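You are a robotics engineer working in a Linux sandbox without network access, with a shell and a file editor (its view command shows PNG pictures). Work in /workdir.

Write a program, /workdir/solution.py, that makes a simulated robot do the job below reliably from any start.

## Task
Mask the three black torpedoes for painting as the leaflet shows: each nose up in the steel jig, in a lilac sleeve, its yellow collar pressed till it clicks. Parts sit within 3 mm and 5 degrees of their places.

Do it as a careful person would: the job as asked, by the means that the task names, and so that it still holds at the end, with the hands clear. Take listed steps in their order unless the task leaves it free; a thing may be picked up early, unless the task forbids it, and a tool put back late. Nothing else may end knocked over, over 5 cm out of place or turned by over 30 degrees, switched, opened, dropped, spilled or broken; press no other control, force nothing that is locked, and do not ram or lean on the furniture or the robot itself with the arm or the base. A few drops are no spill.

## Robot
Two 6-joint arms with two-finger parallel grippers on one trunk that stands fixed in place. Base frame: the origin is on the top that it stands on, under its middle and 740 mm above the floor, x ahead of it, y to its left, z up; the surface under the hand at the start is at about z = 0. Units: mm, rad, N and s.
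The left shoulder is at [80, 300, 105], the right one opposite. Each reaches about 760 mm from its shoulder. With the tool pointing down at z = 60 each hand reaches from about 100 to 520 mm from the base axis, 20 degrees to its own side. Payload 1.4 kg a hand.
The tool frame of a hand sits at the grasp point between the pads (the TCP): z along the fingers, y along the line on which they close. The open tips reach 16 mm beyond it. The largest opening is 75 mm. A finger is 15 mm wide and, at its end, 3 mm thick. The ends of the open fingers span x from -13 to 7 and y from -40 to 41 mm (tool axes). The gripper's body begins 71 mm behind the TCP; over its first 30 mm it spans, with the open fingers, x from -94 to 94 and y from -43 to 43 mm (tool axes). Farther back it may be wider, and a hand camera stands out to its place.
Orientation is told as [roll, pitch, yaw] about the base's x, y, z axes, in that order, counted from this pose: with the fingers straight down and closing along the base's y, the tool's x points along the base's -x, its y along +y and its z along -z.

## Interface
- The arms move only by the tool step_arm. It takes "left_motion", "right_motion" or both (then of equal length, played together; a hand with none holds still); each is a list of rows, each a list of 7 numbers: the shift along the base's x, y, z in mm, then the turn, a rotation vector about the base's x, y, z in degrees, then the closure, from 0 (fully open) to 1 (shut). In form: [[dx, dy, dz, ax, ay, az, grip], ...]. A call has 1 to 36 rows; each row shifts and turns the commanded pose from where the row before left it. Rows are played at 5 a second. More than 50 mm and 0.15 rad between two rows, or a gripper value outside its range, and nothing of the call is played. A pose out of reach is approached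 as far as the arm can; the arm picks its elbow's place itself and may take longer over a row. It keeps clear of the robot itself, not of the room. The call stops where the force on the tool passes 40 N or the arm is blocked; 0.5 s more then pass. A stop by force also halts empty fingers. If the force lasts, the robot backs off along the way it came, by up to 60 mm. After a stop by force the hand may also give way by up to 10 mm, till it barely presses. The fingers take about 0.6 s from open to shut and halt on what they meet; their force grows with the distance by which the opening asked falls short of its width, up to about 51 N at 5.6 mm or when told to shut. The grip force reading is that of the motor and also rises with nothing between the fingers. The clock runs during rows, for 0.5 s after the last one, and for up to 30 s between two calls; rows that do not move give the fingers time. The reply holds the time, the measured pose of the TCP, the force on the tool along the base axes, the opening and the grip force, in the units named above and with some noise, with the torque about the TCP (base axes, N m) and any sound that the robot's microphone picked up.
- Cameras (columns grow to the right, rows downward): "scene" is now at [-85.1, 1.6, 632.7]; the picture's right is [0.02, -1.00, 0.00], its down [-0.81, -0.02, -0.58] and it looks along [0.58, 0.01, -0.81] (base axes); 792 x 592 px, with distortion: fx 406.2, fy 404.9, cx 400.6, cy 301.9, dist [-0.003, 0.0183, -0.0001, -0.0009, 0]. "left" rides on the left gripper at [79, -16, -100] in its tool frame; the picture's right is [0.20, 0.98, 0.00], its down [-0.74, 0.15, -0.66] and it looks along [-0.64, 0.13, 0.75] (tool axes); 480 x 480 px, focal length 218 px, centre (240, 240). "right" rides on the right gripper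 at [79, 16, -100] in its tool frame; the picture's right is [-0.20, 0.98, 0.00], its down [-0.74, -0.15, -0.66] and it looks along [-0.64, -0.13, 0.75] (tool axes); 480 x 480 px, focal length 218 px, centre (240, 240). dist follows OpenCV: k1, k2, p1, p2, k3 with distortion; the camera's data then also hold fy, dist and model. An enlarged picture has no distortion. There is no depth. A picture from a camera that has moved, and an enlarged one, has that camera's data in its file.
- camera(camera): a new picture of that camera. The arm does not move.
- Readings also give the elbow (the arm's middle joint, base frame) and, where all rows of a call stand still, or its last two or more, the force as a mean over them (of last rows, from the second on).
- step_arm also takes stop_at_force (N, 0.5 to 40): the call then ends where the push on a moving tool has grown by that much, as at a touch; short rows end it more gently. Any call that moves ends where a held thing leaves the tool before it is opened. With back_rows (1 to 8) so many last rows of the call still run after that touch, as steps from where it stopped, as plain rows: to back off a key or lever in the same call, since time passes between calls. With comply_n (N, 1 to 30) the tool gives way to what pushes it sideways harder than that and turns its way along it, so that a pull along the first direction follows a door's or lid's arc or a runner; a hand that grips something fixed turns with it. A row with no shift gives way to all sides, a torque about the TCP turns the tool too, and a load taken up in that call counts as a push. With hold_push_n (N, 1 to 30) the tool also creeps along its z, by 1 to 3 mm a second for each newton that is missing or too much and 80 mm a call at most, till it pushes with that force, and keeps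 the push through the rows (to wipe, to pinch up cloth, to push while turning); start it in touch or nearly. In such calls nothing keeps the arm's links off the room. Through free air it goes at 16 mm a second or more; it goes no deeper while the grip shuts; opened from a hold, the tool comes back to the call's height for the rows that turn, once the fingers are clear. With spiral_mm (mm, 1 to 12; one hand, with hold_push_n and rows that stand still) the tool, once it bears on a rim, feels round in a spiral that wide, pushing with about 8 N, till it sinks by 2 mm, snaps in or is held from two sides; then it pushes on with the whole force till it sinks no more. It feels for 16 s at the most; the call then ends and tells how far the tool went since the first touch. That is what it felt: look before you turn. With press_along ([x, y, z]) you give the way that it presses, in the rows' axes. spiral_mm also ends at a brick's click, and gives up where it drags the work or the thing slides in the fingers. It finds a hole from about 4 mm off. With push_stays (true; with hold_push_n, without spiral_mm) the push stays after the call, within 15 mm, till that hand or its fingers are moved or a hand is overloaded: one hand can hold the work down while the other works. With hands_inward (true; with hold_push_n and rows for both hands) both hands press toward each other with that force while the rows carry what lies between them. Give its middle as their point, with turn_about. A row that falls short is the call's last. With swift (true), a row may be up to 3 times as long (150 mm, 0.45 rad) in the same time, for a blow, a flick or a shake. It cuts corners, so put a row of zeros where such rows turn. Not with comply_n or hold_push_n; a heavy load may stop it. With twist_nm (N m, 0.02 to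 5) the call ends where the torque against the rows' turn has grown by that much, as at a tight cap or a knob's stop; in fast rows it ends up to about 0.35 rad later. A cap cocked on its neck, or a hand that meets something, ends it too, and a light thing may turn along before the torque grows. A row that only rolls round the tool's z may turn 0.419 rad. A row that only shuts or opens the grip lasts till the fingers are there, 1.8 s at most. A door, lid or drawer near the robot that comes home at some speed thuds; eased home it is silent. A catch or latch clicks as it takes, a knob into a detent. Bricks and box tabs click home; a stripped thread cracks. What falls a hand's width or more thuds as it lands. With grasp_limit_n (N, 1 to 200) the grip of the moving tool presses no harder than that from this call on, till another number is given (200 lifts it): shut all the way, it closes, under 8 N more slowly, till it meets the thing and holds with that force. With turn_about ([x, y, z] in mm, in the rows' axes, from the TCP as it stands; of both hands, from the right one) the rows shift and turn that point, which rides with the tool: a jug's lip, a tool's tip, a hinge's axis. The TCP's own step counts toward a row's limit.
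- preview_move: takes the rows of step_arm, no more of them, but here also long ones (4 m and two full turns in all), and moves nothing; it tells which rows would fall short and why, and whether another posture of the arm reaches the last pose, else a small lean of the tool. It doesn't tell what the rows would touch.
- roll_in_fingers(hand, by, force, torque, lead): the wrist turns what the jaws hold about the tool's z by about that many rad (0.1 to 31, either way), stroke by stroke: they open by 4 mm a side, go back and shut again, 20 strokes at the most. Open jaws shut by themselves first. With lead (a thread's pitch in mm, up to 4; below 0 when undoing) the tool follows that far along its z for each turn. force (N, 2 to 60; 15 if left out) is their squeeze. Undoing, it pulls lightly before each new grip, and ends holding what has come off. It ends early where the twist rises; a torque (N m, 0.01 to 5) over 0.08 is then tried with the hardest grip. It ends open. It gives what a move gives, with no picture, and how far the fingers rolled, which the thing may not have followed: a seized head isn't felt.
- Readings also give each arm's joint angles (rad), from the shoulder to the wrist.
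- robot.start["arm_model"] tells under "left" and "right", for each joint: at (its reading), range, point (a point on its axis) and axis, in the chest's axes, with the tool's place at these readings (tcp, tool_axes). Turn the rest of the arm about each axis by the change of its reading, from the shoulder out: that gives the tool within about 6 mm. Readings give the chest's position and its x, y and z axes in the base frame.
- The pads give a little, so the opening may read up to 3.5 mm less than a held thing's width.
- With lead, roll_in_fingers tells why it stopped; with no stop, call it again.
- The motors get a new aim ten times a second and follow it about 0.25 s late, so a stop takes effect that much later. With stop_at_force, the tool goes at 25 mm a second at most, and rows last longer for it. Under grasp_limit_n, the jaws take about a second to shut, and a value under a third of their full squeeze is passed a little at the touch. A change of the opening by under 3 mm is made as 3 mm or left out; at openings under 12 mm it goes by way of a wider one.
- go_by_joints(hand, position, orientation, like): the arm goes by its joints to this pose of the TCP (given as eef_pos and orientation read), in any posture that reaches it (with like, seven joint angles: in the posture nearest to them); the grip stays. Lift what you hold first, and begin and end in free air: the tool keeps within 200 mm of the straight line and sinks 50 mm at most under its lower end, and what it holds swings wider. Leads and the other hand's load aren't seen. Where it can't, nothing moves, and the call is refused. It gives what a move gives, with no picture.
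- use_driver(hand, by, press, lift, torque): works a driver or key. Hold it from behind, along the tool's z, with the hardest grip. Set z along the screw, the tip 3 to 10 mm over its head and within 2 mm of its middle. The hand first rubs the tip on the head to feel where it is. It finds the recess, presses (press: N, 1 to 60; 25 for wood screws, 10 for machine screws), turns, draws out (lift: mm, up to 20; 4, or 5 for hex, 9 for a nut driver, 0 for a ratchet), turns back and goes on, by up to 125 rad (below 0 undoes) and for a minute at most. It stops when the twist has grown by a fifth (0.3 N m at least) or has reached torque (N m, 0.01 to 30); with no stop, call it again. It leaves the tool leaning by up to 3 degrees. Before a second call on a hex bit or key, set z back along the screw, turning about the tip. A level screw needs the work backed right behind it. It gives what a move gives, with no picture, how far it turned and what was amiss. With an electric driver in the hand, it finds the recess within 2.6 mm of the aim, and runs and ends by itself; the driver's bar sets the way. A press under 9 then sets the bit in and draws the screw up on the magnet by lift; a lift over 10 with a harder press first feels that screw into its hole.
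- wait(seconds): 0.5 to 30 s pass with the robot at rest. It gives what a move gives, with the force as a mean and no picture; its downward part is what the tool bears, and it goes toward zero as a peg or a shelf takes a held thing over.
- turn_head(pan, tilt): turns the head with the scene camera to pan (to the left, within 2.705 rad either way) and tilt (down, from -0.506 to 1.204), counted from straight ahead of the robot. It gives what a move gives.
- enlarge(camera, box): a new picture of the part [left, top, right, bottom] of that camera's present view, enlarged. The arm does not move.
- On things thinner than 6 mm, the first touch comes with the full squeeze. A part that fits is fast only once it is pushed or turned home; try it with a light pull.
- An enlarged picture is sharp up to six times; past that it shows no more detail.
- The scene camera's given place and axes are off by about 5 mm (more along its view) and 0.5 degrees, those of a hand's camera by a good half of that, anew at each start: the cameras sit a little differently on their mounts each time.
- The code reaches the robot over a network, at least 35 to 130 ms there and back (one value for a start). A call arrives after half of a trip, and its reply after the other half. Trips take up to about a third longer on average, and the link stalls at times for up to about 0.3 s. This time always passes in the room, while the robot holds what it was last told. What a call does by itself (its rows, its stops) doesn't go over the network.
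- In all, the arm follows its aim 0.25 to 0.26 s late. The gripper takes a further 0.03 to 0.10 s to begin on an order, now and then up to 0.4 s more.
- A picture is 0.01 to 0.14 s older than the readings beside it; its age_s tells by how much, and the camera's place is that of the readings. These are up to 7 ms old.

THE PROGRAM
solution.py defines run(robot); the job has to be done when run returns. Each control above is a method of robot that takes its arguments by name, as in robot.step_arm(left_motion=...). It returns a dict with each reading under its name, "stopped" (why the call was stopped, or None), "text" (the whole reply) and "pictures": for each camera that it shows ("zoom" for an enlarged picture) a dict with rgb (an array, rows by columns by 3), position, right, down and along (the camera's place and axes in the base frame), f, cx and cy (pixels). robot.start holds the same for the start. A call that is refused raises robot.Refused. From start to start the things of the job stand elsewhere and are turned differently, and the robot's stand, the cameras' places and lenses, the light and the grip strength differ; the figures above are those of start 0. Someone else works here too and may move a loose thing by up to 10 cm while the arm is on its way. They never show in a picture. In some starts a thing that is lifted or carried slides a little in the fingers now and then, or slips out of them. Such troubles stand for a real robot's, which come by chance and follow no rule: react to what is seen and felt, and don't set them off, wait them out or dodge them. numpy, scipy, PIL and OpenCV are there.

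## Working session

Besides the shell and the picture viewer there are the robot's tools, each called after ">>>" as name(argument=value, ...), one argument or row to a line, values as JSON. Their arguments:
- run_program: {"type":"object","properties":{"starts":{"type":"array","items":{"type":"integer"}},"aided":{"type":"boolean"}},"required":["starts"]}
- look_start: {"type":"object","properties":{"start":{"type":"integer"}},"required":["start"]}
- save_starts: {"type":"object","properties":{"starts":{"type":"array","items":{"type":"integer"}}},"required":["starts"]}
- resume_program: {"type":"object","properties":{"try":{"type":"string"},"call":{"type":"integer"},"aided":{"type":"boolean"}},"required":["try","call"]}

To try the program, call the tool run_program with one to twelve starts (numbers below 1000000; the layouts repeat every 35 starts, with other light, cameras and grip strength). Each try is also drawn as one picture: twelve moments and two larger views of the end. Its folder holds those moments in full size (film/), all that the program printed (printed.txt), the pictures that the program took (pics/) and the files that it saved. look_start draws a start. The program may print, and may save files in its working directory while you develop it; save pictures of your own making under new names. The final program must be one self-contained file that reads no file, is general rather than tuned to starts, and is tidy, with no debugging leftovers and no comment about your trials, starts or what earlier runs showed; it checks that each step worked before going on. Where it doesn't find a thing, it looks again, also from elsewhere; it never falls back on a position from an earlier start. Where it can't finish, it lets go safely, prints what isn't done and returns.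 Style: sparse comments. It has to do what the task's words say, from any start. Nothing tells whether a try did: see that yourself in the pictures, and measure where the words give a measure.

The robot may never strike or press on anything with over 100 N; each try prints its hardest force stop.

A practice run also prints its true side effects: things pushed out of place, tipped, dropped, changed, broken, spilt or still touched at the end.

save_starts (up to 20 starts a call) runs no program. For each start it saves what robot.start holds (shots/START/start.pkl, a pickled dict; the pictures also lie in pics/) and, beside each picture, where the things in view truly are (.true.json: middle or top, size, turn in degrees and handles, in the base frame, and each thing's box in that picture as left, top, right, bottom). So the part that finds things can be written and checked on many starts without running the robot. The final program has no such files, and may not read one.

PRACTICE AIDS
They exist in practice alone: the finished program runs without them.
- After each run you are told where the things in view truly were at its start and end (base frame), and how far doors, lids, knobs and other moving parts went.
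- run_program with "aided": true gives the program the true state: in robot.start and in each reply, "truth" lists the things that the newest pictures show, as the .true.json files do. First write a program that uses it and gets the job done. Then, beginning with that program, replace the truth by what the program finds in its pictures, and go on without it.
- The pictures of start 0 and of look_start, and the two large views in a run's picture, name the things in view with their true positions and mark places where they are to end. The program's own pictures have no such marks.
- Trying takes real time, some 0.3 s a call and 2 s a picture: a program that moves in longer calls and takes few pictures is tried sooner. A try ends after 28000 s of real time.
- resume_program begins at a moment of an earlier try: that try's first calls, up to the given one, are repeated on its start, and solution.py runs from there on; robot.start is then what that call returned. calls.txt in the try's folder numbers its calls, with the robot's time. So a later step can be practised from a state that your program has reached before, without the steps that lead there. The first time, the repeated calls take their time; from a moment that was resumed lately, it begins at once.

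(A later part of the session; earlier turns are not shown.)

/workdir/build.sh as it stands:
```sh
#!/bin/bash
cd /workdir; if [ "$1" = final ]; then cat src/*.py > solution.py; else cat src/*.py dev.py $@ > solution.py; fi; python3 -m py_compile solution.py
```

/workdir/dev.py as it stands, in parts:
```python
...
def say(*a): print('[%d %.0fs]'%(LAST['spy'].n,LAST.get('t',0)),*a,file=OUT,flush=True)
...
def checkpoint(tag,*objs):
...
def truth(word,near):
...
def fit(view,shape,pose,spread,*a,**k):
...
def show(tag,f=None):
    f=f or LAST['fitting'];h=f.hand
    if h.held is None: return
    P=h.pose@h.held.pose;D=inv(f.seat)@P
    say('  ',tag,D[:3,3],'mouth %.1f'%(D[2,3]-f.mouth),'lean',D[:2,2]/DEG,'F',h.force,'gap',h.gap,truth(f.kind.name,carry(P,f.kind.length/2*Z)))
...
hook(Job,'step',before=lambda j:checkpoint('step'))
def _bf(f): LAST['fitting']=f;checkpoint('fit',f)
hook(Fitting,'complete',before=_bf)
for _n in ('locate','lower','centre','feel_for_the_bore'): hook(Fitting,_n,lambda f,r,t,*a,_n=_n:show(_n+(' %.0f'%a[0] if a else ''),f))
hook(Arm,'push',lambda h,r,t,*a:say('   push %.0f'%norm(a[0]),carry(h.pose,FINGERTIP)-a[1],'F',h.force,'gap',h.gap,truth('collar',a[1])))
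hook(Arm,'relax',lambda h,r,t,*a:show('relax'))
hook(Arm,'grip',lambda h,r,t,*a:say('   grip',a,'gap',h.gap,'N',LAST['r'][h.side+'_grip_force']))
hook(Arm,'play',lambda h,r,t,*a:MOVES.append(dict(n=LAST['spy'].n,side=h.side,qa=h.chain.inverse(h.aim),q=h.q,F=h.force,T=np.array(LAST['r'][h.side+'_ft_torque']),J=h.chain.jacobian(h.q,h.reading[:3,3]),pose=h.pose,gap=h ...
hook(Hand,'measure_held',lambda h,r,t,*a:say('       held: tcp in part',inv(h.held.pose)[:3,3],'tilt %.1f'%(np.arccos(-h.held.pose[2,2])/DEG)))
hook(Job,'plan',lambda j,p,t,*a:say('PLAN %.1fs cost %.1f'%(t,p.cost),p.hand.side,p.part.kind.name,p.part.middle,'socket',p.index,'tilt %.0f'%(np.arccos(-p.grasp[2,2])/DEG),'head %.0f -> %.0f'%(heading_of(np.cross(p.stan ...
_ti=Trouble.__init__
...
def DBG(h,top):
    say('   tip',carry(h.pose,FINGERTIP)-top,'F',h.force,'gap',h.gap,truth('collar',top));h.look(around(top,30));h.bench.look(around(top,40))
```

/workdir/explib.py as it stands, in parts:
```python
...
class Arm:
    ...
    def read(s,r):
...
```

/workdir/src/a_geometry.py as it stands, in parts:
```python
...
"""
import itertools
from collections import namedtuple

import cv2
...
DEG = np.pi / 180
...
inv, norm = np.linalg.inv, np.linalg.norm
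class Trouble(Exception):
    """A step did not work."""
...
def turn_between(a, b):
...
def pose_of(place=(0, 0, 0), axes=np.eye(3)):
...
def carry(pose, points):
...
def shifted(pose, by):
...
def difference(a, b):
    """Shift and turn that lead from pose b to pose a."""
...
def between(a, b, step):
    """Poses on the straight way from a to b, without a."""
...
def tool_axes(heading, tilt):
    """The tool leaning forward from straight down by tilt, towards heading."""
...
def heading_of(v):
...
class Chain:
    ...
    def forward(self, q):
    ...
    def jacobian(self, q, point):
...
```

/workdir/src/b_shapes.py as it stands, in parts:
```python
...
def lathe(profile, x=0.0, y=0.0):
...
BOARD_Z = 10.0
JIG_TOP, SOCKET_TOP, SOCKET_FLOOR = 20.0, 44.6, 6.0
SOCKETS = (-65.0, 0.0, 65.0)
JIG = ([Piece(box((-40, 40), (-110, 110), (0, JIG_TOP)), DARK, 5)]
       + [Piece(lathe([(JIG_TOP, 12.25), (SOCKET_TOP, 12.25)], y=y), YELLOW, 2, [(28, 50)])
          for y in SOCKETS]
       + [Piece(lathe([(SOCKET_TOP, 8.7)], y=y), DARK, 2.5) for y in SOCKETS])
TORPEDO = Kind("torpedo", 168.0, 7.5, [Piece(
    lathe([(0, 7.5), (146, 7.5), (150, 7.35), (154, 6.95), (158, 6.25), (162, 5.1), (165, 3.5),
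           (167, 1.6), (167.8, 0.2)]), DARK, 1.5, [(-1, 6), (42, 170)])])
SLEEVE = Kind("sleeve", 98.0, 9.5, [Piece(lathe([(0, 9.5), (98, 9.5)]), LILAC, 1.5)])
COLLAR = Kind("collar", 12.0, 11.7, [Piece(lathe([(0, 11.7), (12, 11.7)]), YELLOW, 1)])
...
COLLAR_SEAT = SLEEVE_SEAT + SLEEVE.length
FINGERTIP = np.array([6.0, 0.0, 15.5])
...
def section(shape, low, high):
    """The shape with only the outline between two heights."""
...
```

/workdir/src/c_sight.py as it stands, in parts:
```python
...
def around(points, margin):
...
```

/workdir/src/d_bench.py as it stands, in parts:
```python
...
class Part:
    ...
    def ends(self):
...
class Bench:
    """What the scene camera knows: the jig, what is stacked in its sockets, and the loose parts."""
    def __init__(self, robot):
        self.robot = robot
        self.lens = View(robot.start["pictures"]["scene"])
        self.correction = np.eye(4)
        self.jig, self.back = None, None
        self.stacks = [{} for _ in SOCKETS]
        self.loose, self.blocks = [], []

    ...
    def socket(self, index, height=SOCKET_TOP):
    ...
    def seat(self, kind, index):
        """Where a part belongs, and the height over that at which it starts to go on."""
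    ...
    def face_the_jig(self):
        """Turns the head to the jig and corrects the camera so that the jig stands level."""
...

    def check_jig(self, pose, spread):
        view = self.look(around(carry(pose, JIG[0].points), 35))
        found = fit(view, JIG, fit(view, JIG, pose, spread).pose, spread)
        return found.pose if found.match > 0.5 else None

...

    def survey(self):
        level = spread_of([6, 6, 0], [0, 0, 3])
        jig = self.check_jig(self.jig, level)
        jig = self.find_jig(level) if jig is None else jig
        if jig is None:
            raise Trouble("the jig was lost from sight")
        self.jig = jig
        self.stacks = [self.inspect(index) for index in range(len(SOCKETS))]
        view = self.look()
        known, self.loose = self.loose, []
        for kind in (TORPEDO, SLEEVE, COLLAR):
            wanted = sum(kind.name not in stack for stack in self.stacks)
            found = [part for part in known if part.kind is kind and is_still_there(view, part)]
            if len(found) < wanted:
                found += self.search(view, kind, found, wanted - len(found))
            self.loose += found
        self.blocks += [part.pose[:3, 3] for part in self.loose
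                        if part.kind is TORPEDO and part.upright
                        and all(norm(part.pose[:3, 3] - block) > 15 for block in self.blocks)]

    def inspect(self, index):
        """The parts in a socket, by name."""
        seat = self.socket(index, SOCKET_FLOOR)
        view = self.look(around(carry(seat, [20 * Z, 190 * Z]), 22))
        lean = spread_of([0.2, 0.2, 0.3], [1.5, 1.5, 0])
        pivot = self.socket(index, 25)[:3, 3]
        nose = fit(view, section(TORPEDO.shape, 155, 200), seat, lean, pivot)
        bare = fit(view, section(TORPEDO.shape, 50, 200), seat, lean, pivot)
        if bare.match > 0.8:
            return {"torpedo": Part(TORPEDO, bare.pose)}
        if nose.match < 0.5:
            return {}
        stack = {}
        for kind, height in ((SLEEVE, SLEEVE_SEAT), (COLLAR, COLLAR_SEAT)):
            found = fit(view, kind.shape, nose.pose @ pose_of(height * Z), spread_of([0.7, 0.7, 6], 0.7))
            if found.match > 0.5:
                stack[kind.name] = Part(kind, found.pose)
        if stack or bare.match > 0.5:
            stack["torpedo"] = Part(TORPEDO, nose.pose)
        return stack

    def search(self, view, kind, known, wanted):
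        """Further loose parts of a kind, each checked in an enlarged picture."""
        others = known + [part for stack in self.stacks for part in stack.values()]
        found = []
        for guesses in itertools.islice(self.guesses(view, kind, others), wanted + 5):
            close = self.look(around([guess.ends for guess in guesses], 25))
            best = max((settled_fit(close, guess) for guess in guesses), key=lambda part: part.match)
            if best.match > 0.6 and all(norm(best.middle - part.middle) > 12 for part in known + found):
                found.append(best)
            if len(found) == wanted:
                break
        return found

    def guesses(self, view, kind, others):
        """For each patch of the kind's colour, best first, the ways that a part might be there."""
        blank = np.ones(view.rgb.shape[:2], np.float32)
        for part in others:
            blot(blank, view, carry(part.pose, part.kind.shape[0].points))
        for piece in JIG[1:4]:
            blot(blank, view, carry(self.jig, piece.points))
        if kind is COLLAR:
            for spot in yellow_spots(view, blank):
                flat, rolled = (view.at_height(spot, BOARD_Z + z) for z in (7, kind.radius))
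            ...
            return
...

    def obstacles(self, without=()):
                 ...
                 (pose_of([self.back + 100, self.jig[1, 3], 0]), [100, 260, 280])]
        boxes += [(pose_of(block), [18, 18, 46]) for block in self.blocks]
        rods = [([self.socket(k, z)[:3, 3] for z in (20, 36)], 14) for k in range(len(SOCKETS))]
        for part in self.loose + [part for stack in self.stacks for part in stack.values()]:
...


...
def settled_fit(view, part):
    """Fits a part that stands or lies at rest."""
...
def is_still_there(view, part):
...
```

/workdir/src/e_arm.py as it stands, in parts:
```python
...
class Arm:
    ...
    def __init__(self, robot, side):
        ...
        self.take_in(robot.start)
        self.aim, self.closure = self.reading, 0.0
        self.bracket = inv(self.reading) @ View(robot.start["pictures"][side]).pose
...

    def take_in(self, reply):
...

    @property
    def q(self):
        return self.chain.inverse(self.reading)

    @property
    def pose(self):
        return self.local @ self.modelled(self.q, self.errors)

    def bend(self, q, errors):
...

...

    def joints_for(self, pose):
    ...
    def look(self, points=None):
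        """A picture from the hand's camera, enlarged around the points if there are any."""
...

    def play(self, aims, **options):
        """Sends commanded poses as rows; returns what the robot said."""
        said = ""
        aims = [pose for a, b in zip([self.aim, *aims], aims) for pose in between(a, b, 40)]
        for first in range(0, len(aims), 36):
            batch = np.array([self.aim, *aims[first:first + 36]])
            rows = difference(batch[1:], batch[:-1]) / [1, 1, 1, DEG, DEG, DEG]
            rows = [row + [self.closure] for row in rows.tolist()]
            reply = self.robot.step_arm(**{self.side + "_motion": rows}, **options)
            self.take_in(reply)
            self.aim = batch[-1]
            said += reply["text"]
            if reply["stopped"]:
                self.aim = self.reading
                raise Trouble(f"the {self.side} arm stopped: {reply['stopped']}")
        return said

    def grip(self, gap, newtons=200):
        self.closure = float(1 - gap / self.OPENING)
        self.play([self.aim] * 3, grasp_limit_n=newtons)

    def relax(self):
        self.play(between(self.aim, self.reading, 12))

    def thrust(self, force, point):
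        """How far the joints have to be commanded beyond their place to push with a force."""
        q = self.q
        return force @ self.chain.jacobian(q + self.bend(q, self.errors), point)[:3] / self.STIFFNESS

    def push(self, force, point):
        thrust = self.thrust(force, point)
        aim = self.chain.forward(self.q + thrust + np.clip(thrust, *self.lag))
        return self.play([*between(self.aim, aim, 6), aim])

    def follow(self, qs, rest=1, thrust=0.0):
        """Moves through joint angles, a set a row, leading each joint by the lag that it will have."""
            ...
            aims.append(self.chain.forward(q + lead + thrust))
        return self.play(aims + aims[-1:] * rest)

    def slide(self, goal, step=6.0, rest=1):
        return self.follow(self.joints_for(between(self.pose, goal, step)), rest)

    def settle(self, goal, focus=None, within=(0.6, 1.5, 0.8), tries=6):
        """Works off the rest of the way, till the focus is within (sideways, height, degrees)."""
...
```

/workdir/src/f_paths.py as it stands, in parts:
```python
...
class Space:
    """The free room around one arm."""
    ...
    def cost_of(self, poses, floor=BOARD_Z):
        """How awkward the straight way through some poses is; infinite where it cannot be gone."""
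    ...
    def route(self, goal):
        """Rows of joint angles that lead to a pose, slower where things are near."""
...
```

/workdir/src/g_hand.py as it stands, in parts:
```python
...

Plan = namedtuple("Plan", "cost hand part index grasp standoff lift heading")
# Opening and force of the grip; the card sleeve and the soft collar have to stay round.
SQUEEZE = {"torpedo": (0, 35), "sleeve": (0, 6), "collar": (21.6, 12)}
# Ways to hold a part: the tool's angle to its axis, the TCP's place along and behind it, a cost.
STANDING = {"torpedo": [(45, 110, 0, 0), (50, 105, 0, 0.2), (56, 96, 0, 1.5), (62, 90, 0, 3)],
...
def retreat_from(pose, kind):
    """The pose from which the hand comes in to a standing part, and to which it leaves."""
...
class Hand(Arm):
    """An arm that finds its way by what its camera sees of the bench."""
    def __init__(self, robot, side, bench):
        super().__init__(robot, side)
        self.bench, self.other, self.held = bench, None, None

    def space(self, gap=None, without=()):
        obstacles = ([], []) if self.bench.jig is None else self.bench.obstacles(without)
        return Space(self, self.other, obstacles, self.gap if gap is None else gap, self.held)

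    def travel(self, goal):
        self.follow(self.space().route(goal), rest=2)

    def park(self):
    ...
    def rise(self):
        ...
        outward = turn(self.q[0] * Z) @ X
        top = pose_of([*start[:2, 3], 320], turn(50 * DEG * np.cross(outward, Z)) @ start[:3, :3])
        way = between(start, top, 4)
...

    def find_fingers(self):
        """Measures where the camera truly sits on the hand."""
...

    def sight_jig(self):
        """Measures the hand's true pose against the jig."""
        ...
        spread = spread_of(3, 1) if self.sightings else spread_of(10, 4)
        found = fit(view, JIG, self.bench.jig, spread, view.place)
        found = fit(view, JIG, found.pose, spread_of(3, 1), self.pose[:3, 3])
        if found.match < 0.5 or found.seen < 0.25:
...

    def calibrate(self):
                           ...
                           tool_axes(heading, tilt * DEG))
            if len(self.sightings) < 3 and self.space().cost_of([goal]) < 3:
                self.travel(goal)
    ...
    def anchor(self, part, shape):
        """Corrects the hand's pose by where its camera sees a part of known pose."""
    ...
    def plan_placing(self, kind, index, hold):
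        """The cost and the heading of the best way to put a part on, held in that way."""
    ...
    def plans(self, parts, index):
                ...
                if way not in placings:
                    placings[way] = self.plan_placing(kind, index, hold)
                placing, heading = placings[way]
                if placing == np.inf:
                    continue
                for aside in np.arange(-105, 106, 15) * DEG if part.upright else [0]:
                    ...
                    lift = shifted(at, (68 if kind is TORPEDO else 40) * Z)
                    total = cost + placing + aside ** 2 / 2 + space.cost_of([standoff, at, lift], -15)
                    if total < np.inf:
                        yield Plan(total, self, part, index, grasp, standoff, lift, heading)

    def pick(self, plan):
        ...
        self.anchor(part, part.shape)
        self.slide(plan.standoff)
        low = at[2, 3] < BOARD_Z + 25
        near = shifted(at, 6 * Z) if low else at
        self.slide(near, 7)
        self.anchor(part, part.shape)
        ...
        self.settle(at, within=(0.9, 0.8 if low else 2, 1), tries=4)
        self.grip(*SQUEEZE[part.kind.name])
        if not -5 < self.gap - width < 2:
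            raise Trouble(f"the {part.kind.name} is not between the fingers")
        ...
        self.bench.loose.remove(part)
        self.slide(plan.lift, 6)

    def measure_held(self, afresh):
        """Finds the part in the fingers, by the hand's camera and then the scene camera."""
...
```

View /tmp/m.png

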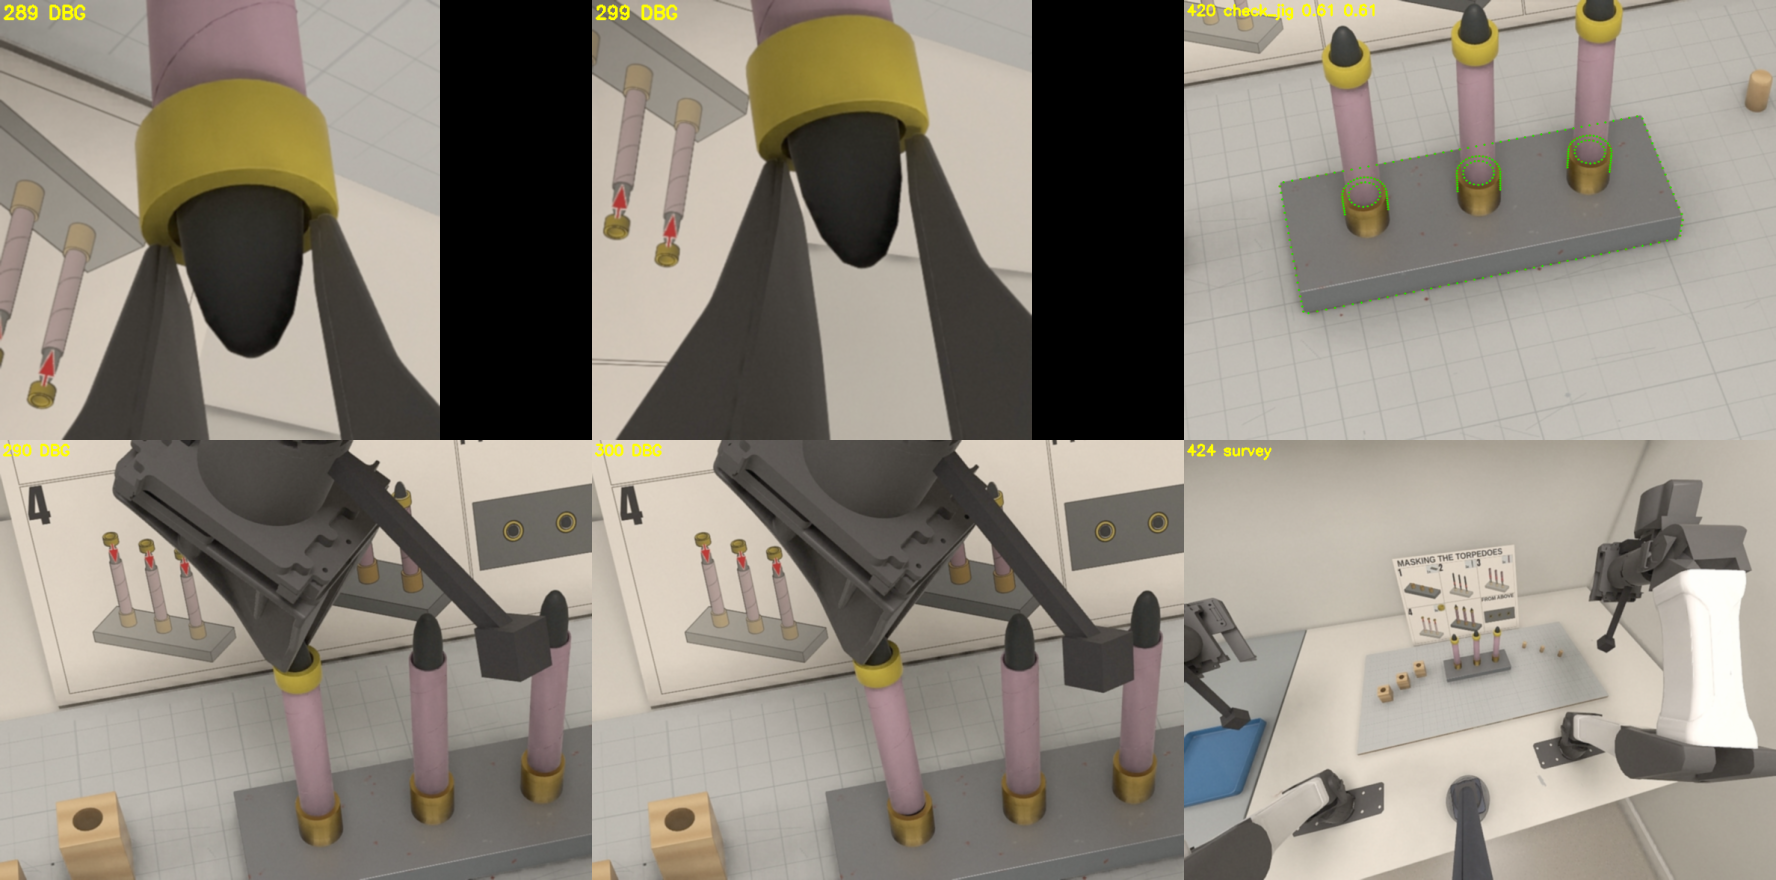

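```bash
cd /workdir && cat > /tmp/t.py <<'EOF'
import sys;sys.path.insert(0,'/workdir')
from devlib import *
M=pickle.load(open('/workdir/runs/010_start2/moves.pkl','rb'))
for m in M:
    if 298<=m['n']<=328 or 356<=m['n']<=372:
        print(m['n'],[(t['name'][:6],t['centre'],t['tilt']) for t in m['truth'] if t['centre'][2]>150 and 'collar' in t['name']])
print([t for t in M[-1]['truth'] if 'collar' in t['name']][0])
EOF
python3 /tmp/t.py
```

```text
298 [('yellow', [395.0, -39.0, 160.0], 5)]
301 [('yellow', [394.0, -41.0, 160.0], 4)]
302 [('yellow', [394.0, -41.0, 160.0], 4)]
303 [('yellow', [391.0, -42.0, 160.0], 3)]
304 [('yellow', [391.0, -42.0, 160.0], 3)]
312 [('yellow', [391.0, -42.0, 160.0], 3)]
313 [('yellow', [391.0, -42.0, 160.0], 3)]
315 [('yellow', [391.0, -42.0, 160.0], 3)]
316 [('yellow', [391.0, -42.0, 160.0], 3)]
318 [('yellow', [391.0, -42.0, 160.0], 3)]
319 [('yellow', [391.0, -42.0, 160.0], 3)]
320 [('yellow', [391.0, -42.0, 160.0], 3)]
321 [('yellow', [391.0, -42.0, 160.0], 3)]
322 [('yellow', [391.0, -42.0, 160.0], 3)]
323 [('yellow', [391.0, -42.0, 160.0], 3)]
324 [('yellow', [391.0, -42.0, 160.0], 3)]
325 [('yellow', [391.0, -42.0, 160.0], 2)]
326 [('yellow', [391.0, -42.0, 160.0], 2), ('yellow', [383.0, -114.0, 205.0], 0)]
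356 [('yellow', [388.0, -44.0, 160.0], 1), ('yellow', [396.0, -104.0, 160.0], 5)]
359 [('yellow', [388.0, -44.0, 160.0], 1), ('yellow', [394.0, -105.0, 160.0], 4)]
360 [('yellow', [388.0, -44.0, 160.0], 1), ('yellow', [394.0, -107.0, 160.0], 4)]
361 [('yellow', [388.0, -45.0, 160.0], 0), ('yellow', [388.0, -108.0, 160.0], 1)]
362 [('yellow', [388.0, -45.0, 160.0], 0), ('yellow', [388.0, -108.0, 160.0], 1)]
369 [('yellow', [388.0, -45.0, 160.0], 0), ('yellow', [388.0, -108.0, 160.0], 1)]
370 [('yellow', [388.0, -45.0, 160.0], 0), ('yellow', [388.0, -108.0, 160.0], 1)]
372 [('yellow', [388.0, -45.0, 160.0], 0), ('yellow', [388.0, -108.0, 160.0], 1)]
{'name': 'yellow masking collar', 'centre': [387.0, -45.0, 160.0], 'size': [24.0, 22.0, 12.0], 'yaw': 15.0, 'tilt': 0, 'foot_top_z': [154.0, 166.0]}
```

```bash
cd /workdir && cp -r src old/src_v2 && python3 - <<'EOF'
def sub(path,a,b):
    s=open(path).read();assert a in s,(path,a);open(path,'w').write(s.replace(a,b))
def cut(path,a,b,new):
    s=open(path).read();i=s.index(a);j=s.index(b,i) if b else len(s);open(path,'w').write(s[:i]+new+s[j:])
# bench
p='src/d_bench.py'
sub(p,'self.loose, self.blocks = [], []','self.loose, self.stands = [], []')
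sub(p,'''    def check_jig(self, pose, spread):
        view = self.look(around(carry(pose, JIG[0].points), 35))
        found = fit(view, JIG, fit(view, JIG, pose, spread).pose, spread)
''','''    @property
    def jig_shape(self):
        return JIG[:4] + [bore for bore, stack in zip(JIG[4:], self.stacks) if not stack]

    def check_jig(self, pose, spread):
        view = self.look(around(carry(pose, JIG[0].points), 35))
        found = fit(view, self.jig_shape, fit(view, self.jig_shape, pose, spread).pose, spread)
''')
sub(p,'    def survey(self):\n','    def survey(self, in_hand):\n')
cut(p,'            wanted = sum(','    def inspect','''            wanted = sum(kind.name not in stack for stack in self.stacks) - in_hand.count(kind.name)
            kept = [part for part in known if part.kind is kind and is_still_there(view, part)]
            self.loose += kept
            if len(kept) < wanted:
                self.search(self, view, kind, wanted - len(kept))
        if not self.stands:
            self.stands = [(pose_of(part.ends[0]), STANDS[part.kind.name]) for part in self.loose
                           if part.upright and part.kind.name in STANDS]

''')
cut(p,'    def search(','    def guesses','''    def search(self, camera, view, kind, wanted):
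        """Finds further loose parts of a kind, and checks each in an enlarged picture."""
        others = self.loose + [part for stack in self.stacks for part in stack.values()]
        for guesses in itertools.islice(self.guesses(view, kind, others), wanted + 5):
            guesses = [self.grounded(view, guess) for guess in guesses]
            close = camera.look(around([guess.ends for guess in guesses], 25))
            best = max((settled_fit(close, guess) for guess in guesses), key=lambda part: part.match)
            if best.match > 0.6 and all(norm(best.middle - part.middle) > 12 for part in self.loose):
                self.loose.append(best)
                wanted -= 1
            if not wanted:
                break

    def grounded(self, view, part):
        """A part guessed at the board's height, moved along the line of sight onto what is there."""
        ray = part.middle - view.place
        for rise, middle, half in LEVELS:
            by = ray * rise / ray[2]
            if (abs(carry(inv(self.jig), part.middle + by)[:2] - middle) < half).all():
                break
        return Part(part.kind, shifted(part.pose, by))

''')
sub(p,'''        boxes += [(pose_of(block), [18, 18, 46]) for block in self.blocks]
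''','''        boxes += self.stands
''')
sub('src/b_shapes.py','''SOCKETS = (''','''# The jig's top, the board and the table: height, middle and half size in the jig's frame.
LEVELS = [(JIG_TOP, (0, 0), (40, 110)), (0, (-30, 0), (180, 380)), (-BOARD_Z, (0, 0), (np.inf,) * 2)]
STANDS = {"torpedo": (18, 18, 46), "sleeve": (7, 7, 25)}
SOCKETS = (''')
# arm
p='src/e_arm.py'
cut(p,'    def play(','    def follow(','''    def play(self, aims, **options):
        """Sends commanded poses as rows."""
        aims = [pose for a, b in zip([self.aim, *aims], aims) for pose in between(a, b, 40)]
        for first in range(0, len(aims), 36):
            batch = np.array([self.aim, *aims[first:first + 36]])
            rows = difference(batch[1:], batch[:-1]) / [1, 1, 1, DEG, DEG, DEG]
            rows = [row + [self.closure] for row in rows.tolist()]
            reply = self.robot.step_arm(**{self.side + "_motion": rows}, **options)
            self.take_in(reply)
            self.aim = batch[-1]
            self.clicks += bool(re.search(r"heard:.*(snap|click)", reply["text"]))
            if reply["stopped"]:
                self.aim = self.reading
                raise Trouble(f"the {self.side} arm stopped: {reply['stopped']}")

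    def grip(self, gap, newtons=200):
        self.closure = float(1 - gap / self.OPENING)
        self.play([self.aim] * 3, grasp_limit_n=newtons)

    def relax(self):
        self.play(between(self.aim, self.reading, 12))

    def thrust(self, force, point):
        """How far the joints have to be commanded beyond their place to push with a force."""
        q = self.q
        return force @ self.chain.jacobian(q + self.bend(q, self.errors), point)[:3] / self.STIFFNESS

    def push(self, goal, force, point):
        thrust = self.thrust(force, point)
        aim = self.chain.forward(self.joints_for(goal) + thrust + np.clip(thrust, *self.lag))
        self.play([*between(self.aim, aim, 6), aim])

''')
sub(p,'        return self.play(aims + aims[-1:] * rest)','        self.play(aims + aims[-1:] * rest)')
sub(p,'        return self.follow(self.joints_for(between','        self.follow(self.joints_for(between')
sub(p,'self.aim, self.closure = self.reading, 0.0','self.aim, self.closure, self.clicks = self.reading, 0.0, 0')
sub('src/a_geometry.py','import itertools\n','import itertools\nimport re\n')
# hand
p='src/g_hand.py'
cut(p,'Plan = namedtuple','# Ways to hold','''Plan = namedtuple("Plan", "cost hand part grasp standoff lift")
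# The card sleeve and the soft collar have to stay round in the grip.
SQUEEZE = {"torpedo": 35, "sleeve": 6, "collar": 2}
HOVER = {"torpedo": 32, "sleeve": 20, "collar": 20}
''')
sub(p,'''        self.bench, self.other, self.held = bench, None, None
''','''        self.bench, self.other = bench, None
        self.held, self.way_out, self.risen = None, None, False
''')
sub(p,'''        top = pose_of([*start[:2, 3], 320]''','''        self.risen = True
        top = pose_of([*start[:2, 3], 320]''')
sub(p,'''    def find_fingers(self):''','''    def withdraw(self):
        """Gets out from among the parts, with open fingers unless they hold one."""
        way_out, self.way_out = self.way_out, None
        self.relax()
        if self.gap < 8:
            self.held = None
        if not self.held and self.closure > 0.55:
            self.grip(40)
        if way_out is not None:
            self.slide(way_out, 8)

    def find_fingers(self):''')
sub(p,'fit(view, JIG, self.bench.jig,','fit(view, self.bench.jig_shape, self.bench.jig,')
sub(p,'fit(view, JIG, found.pose,','fit(view, self.bench.jig_shape, found.pose,')
sub(p,'''                    placings[way] = self.plan_placing(kind, index, hold)
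                placing, heading = placings[way]
                if placing == np.inf:
''','''                    placings[way] = self.plan_placing(kind, index, hold)[0]
                cost += placings[way]
                if cost == np.inf:
''')
sub(p,'total = cost + placing + aside','total = cost + aside')
sub(p,'Plan(total, self, part, index, grasp, standoff, lift, heading)','Plan(total, self, part, grasp, standoff, lift)')
sub(p,'''    def space(self, gap=None, without=()):
        obstacles = ([], []) if self.bench.jig is None else self.bench.obstacles(without)
        return Space(self, self.other, obstacles, self.gap if gap is None else gap, self.held)

    def travel(self, goal):
        self.follow(self.space().route(goal), rest=2)
''','''    def space(self, gap, without=(), held=None):
        obstacles = ([], []) if self.bench.jig is None else self.bench.obstacles(without)
        return Space(self, self.other, obstacles, gap, held)

    def travel(self, goal):
        self.follow(self.space(self.gap, held=self.held).route(goal), rest=2)
''')
sub(p,'self.space().cost_of([goal])','self.space(self.gap).cost_of([goal])')
sub(p,'''        self.slide(plan.standoff)
        low = at[2, 3] < BOARD_Z + 25
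''','''        self.slide(plan.standoff)
        self.way_out = plan.standoff
        low = part.kind is COLLAR or not part.upright
''')
sub(p,'''        self.grip(*SQUEEZE[part.kind.name])
        if not -5 < self.gap - width < 2:''','''        self.grip(0, SQUEEZE[part.kind.name])
        if not 0.65 * width < self.gap < width + 2:''')
sub(p,'''        self.slide(plan.lift, 6)
''','''        self.way_out = plan.lift
        self.slide(plan.lift, 6)
        self.way_out = None
''')
EOF
cat > src/h_fitting.py <<'EOF'

# ---------------------------------------------------------------- fitting a part

class Fitting:
    """Brings the part in a hand home. Heights are those of its foot over its seat."""

    def __init__(self, hand, index):
        self.hand, self.kind = hand, hand.held.kind
        self.stack = hand.bench.stacks[index]
        self.seat, self.mouth = hand.bench.seat(self.kind, index)
        self.hover = self.mouth + HOVER[self.kind.name]
        self.cost, self.heading = hand.plan_placing(self.kind, index, inv(hand.held.pose))

    @property
    def foot(self):
        return (self.hand.pose @ self.hand.held.pose)[:3, 3]

    @property
    def offset(self):
        return carry(inv(self.seat), self.foot)

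    def tool_at(self, height, aside=(0, 0)):
        held = self.hand.held.pose
        axes = tool_axes(self.heading, np.arccos(-held[2, 2]))
        axes = turn_between(axes @ held[:3, 2], self.seat[:3, 2]) @ axes
        return pose_of(carry(self.seat, [*aside, height]) - axes @ held[:3, 3], axes)

    def locate(self, afresh):
        if self.kind is TORPEDO:
            self.hand.sight_jig()
        else:
            bare = 140 if self.kind is COLLAR else 110
            self.hand.anchor(self.stack["torpedo"], section(TORPEDO.shape, bare, 200))
        self.hand.measure_held(afresh)

    def lower(self, height, step):
        self.hand.slide(self.tool_at(height), step)

    def centre(self, height, within, tries):
        self.hand.settle(self.tool_at(height), self.foot, (within, 2, 1), tries)

    def feel_for_the_bore(self):
        """Circles the tail on the socket's rim under a light push."""
        thrust = self.hand.thrust(-3 * Z, self.foot)
        for radius in (1.5, 3, 4.5):
            if self.offset[2] > self.mouth - 4:
                circle = [self.tool_at(self.mouth - 2, point[:2]) for point in lathe([(0, radius)])[::6]]
                self.hand.follow(self.hand.joints_for(np.array(circle)), thrust=thrust)

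    def enter(self):
        """Starts the part into its socket or over the nose."""
        for _ in range(3):
            self.locate(afresh=True)
            self.hand.way_out = self.tool_at(self.hover)
            self.lower(self.mouth + 7, 5)
            self.locate(afresh=False)
            self.centre(self.mouth + 4, 0.5 if self.kind is TORPEDO else 1.2, 3)
            self.lower(self.mouth - (7 if self.kind is TORPEDO else 16), 2.5)
            if self.kind is TORPEDO:
                self.feel_for_the_bore()
            if self.offset[2] < self.mouth - (4 if self.kind is TORPEDO else 10):
                return
            self.lower(self.hover, 5)
        raise Trouble(f"the {self.kind.name} does not go on")

    def complete(self):
        hand = self.hand
        hand.travel(self.tool_at(self.hover))
        self.enter()
        self.lower(12, 6)
        self.lower(3, 2.5)
        if self.offset[2] > 12:
            raise Trouble(f"the {self.kind.name} sticks short of its place")
        hand.held, hand.way_out = None, retreat_from(hand.pose, self.kind)
        self.stack[self.kind.name] = Part(self.kind, self.seat)
        hand.withdraw()


def plan_press(hand, index):
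    """The cost of the best way to press a collar, and the tool's axes in it."""
    options = []
    for tilt in (24, 18, 30, 36, 44):
        axes = tool_axes(0, tilt * DEG)
        cost, heading = hand.plan_placing(COLLAR, index, pose_of(COLLAR.length * Z - axes @ FINGERTIP, axes))
        options.append((cost + abs(tilt - 24) / 8, tool_axes(heading, tilt * DEG)))
    return min(options, key=lambda option: option[0])


def press(hand, index, axes):
    """Pushes on the collar's top, a fingertip on each side of the nose, ever harder till it clicks."""
    top = hand.bench.socket(index, SOCKET_FLOOR + COLLAR_SEAT + COLLAR.length)[:3, 3]
    clicks = hand.clicks

    def tool_at(height):
        return pose_of(top + height * Z - axes @ FINGERTIP, axes)

    hand.travel(tool_at(40))
    hand.grip(17)
    hand.way_out = tool_at(45)
    hand.slide(tool_at(24), 5)
    hand.anchor(hand.bench.stacks[index]["torpedo"], section(TORPEDO.shape, 153, 200))
    hand.settle(tool_at(20), top, (0.8, 3, 1), 3)
    hand.slide(tool_at(2), 3)
    DBG(hand, top)
    for newtons in range(4, 33, 4):
        if hand.clicks == clicks:
            hand.push(tool_at(carry(hand.pose, FINGERTIP)[2] - top[2]), -newtons * Z, top)
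    hand.push(tool_at(0), 0 * Z, top)
    hand.withdraw()

EOF
cat > src/i_job.py <<'EOF'

# ---------------------------------------------------------------- the job

class Job:
    PATIENCE = 14

    def __init__(self, robot):
        self.robot = robot
        self.bench = Bench(robot)
        left, right = self.hands = [Hand(robot, side, self.bench) for side in ("left", "right")]
        left.other, right.other = right, left
        self.clicked = set()

    def lacking(self, kind):
        return [k for k, stack in enumerate(self.bench.stacks) if kind.name not in stack]

    def socket_for(self, hand, kind):
        """The farthest socket that lacks the part, so that the hand need not reach over it later."""
        return max(self.lacking(kind), key=lambda k: norm(self.bench.socket(k)[:3, 3] - hand.chain.base))

    def take_stock(self):
        for hand in self.hands:
            if not hand.risen:
                hand.rise()
        for hand in self.hands:
            hand.park()
            if hand.mount is hand.bracket:
                hand.find_fingers()
        if self.bench.jig is None:
            self.bench.face_the_jig()
        self.bench.survey([hand.held.kind.name for hand in self.hands if hand.held])

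    def plan(self, kind):
        parts = [part for part in self.bench.loose if part.kind is kind]
        plans = [plan for hand in self.hands for plan in hand.plans(parts, self.socket_for(hand, kind))]
        if not plans:
            raise Trouble(f"no {kind.name} within reach")
        return min(plans, key=lambda plan: plan.cost)

    def fetch(self, kind):
        plan = self.plan(kind)
        while not plan.hand.sightings:
            plan.hand.other.park()
            plan.hand.calibrate()
            plan = self.plan(kind)
        plan.hand.other.park()
        plan.hand.pick(plan)
        return plan.hand

    def press_collar(self, index, hands):
        cost, axes, hand = min(((*plan_press(hand, index), hand) for hand in hands), key=lambda p: p[0])
        if cost == np.inf:
            raise Trouble("the collar cannot be reached for pressing")
        clicks = hand.clicks
        try:
            press(hand, index, axes)
        finally:
            if hand.clicks > clicks:
                self.clicked.add(index)
        if index not in self.clicked:
            raise Trouble("the collar does not click")

    def step(self):
        """Does the next thing; returns whether all was done already."""
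        self.take_stock()
        for index, stack in enumerate(self.bench.stacks):
            if "collar" in stack and index not in self.clicked:
                self.press_collar(index, [hand for hand in self.hands if hand.sightings])
                return False
        for kind in (TORPEDO, SLEEVE, COLLAR):
            if self.lacking(kind):
                hand = next((hand for hand in self.hands if hand.held), None) or self.fetch(kind)
                index = self.socket_for(hand, kind)
                Fitting(hand, index).complete()
                if kind is COLLAR:
                    self.press_collar(index, [hand])
                return False
        return True

    def work(self):
        troubles = 0
        while troubles < self.PATIENCE:
            try:
                for hand in self.hands:
                    if hand.closure > 0.55 or hand.way_out is not None:
                        hand.withdraw()
                if self.step():
                    return
            except (Trouble, self.robot.Refused) as trouble:
                print(trouble)
                troubles += 1


def run(robot):
    Job(robot).work()
EOF
python3 - <<'EOF'
def sub(path,a,b):
    s=open(path).read();assert a in s,(path,a);open(path,'w').write(s.replace(a,b))
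p='/workdir/dev.py'
sub(p,"say('   push %.0f'%norm(a[0]),carry(h.pose,FINGERTIP)-a[1],'F',h.force,'gap',h.gap,truth('collar',a[1])))","say('   push %.0f'%norm(a[1]),carry(h.pose,FINGERTIP)-a[2],'F',h.force,'gap',h.gap,truth('collar',a[2])))")
sub(p,"'socket',p.index,","")
sub(p,"'head %.0f -> %.0f'%(heading_of(np.cross(p.standoff[:3,1],Z))/DEG,p.heading/DEG)","'head %.0f'%(heading_of(np.cross(p.standoff[:3,1],Z))/DEG)")
sub(p,"def _bf(f): LAST['fitting']=f;checkpoint('fit',f)","def _bf(f): LAST['fitting']=f;checkpoint('fit',f);say('FIT',f.kind.name,f.seat[:3,3],'cost %.1f head %.0f'%(f.cost,f.heading/DEG))")
sub(p,"    f=f or LAST['fitting'];h=f.hand\n","    f=f or LAST.get('fitting')\n    if f is None: return\n    h=f.hand\n")
sub(p,"pose=h.pose,gap=h.gap,truth=LAST.get('truth'))))","pose=h.pose,gap=h.gap,truth=LAST.get('truth'),lag=h.lag.copy())))\nhook(Arm,'follow',lambda h,r,t,*a:MOVES[-1].update(qs=np.array(a[0]),who=sys._getframe(2).f_code.co_name+'/'+sys._getframe(3).f_code.co_name))\nJob.PATIENCE=4")
sub(p,";h.look(around(top,30));h.bench.look(around(top,40))","")
EOF
./build.sh
```

```text
(no output)
```

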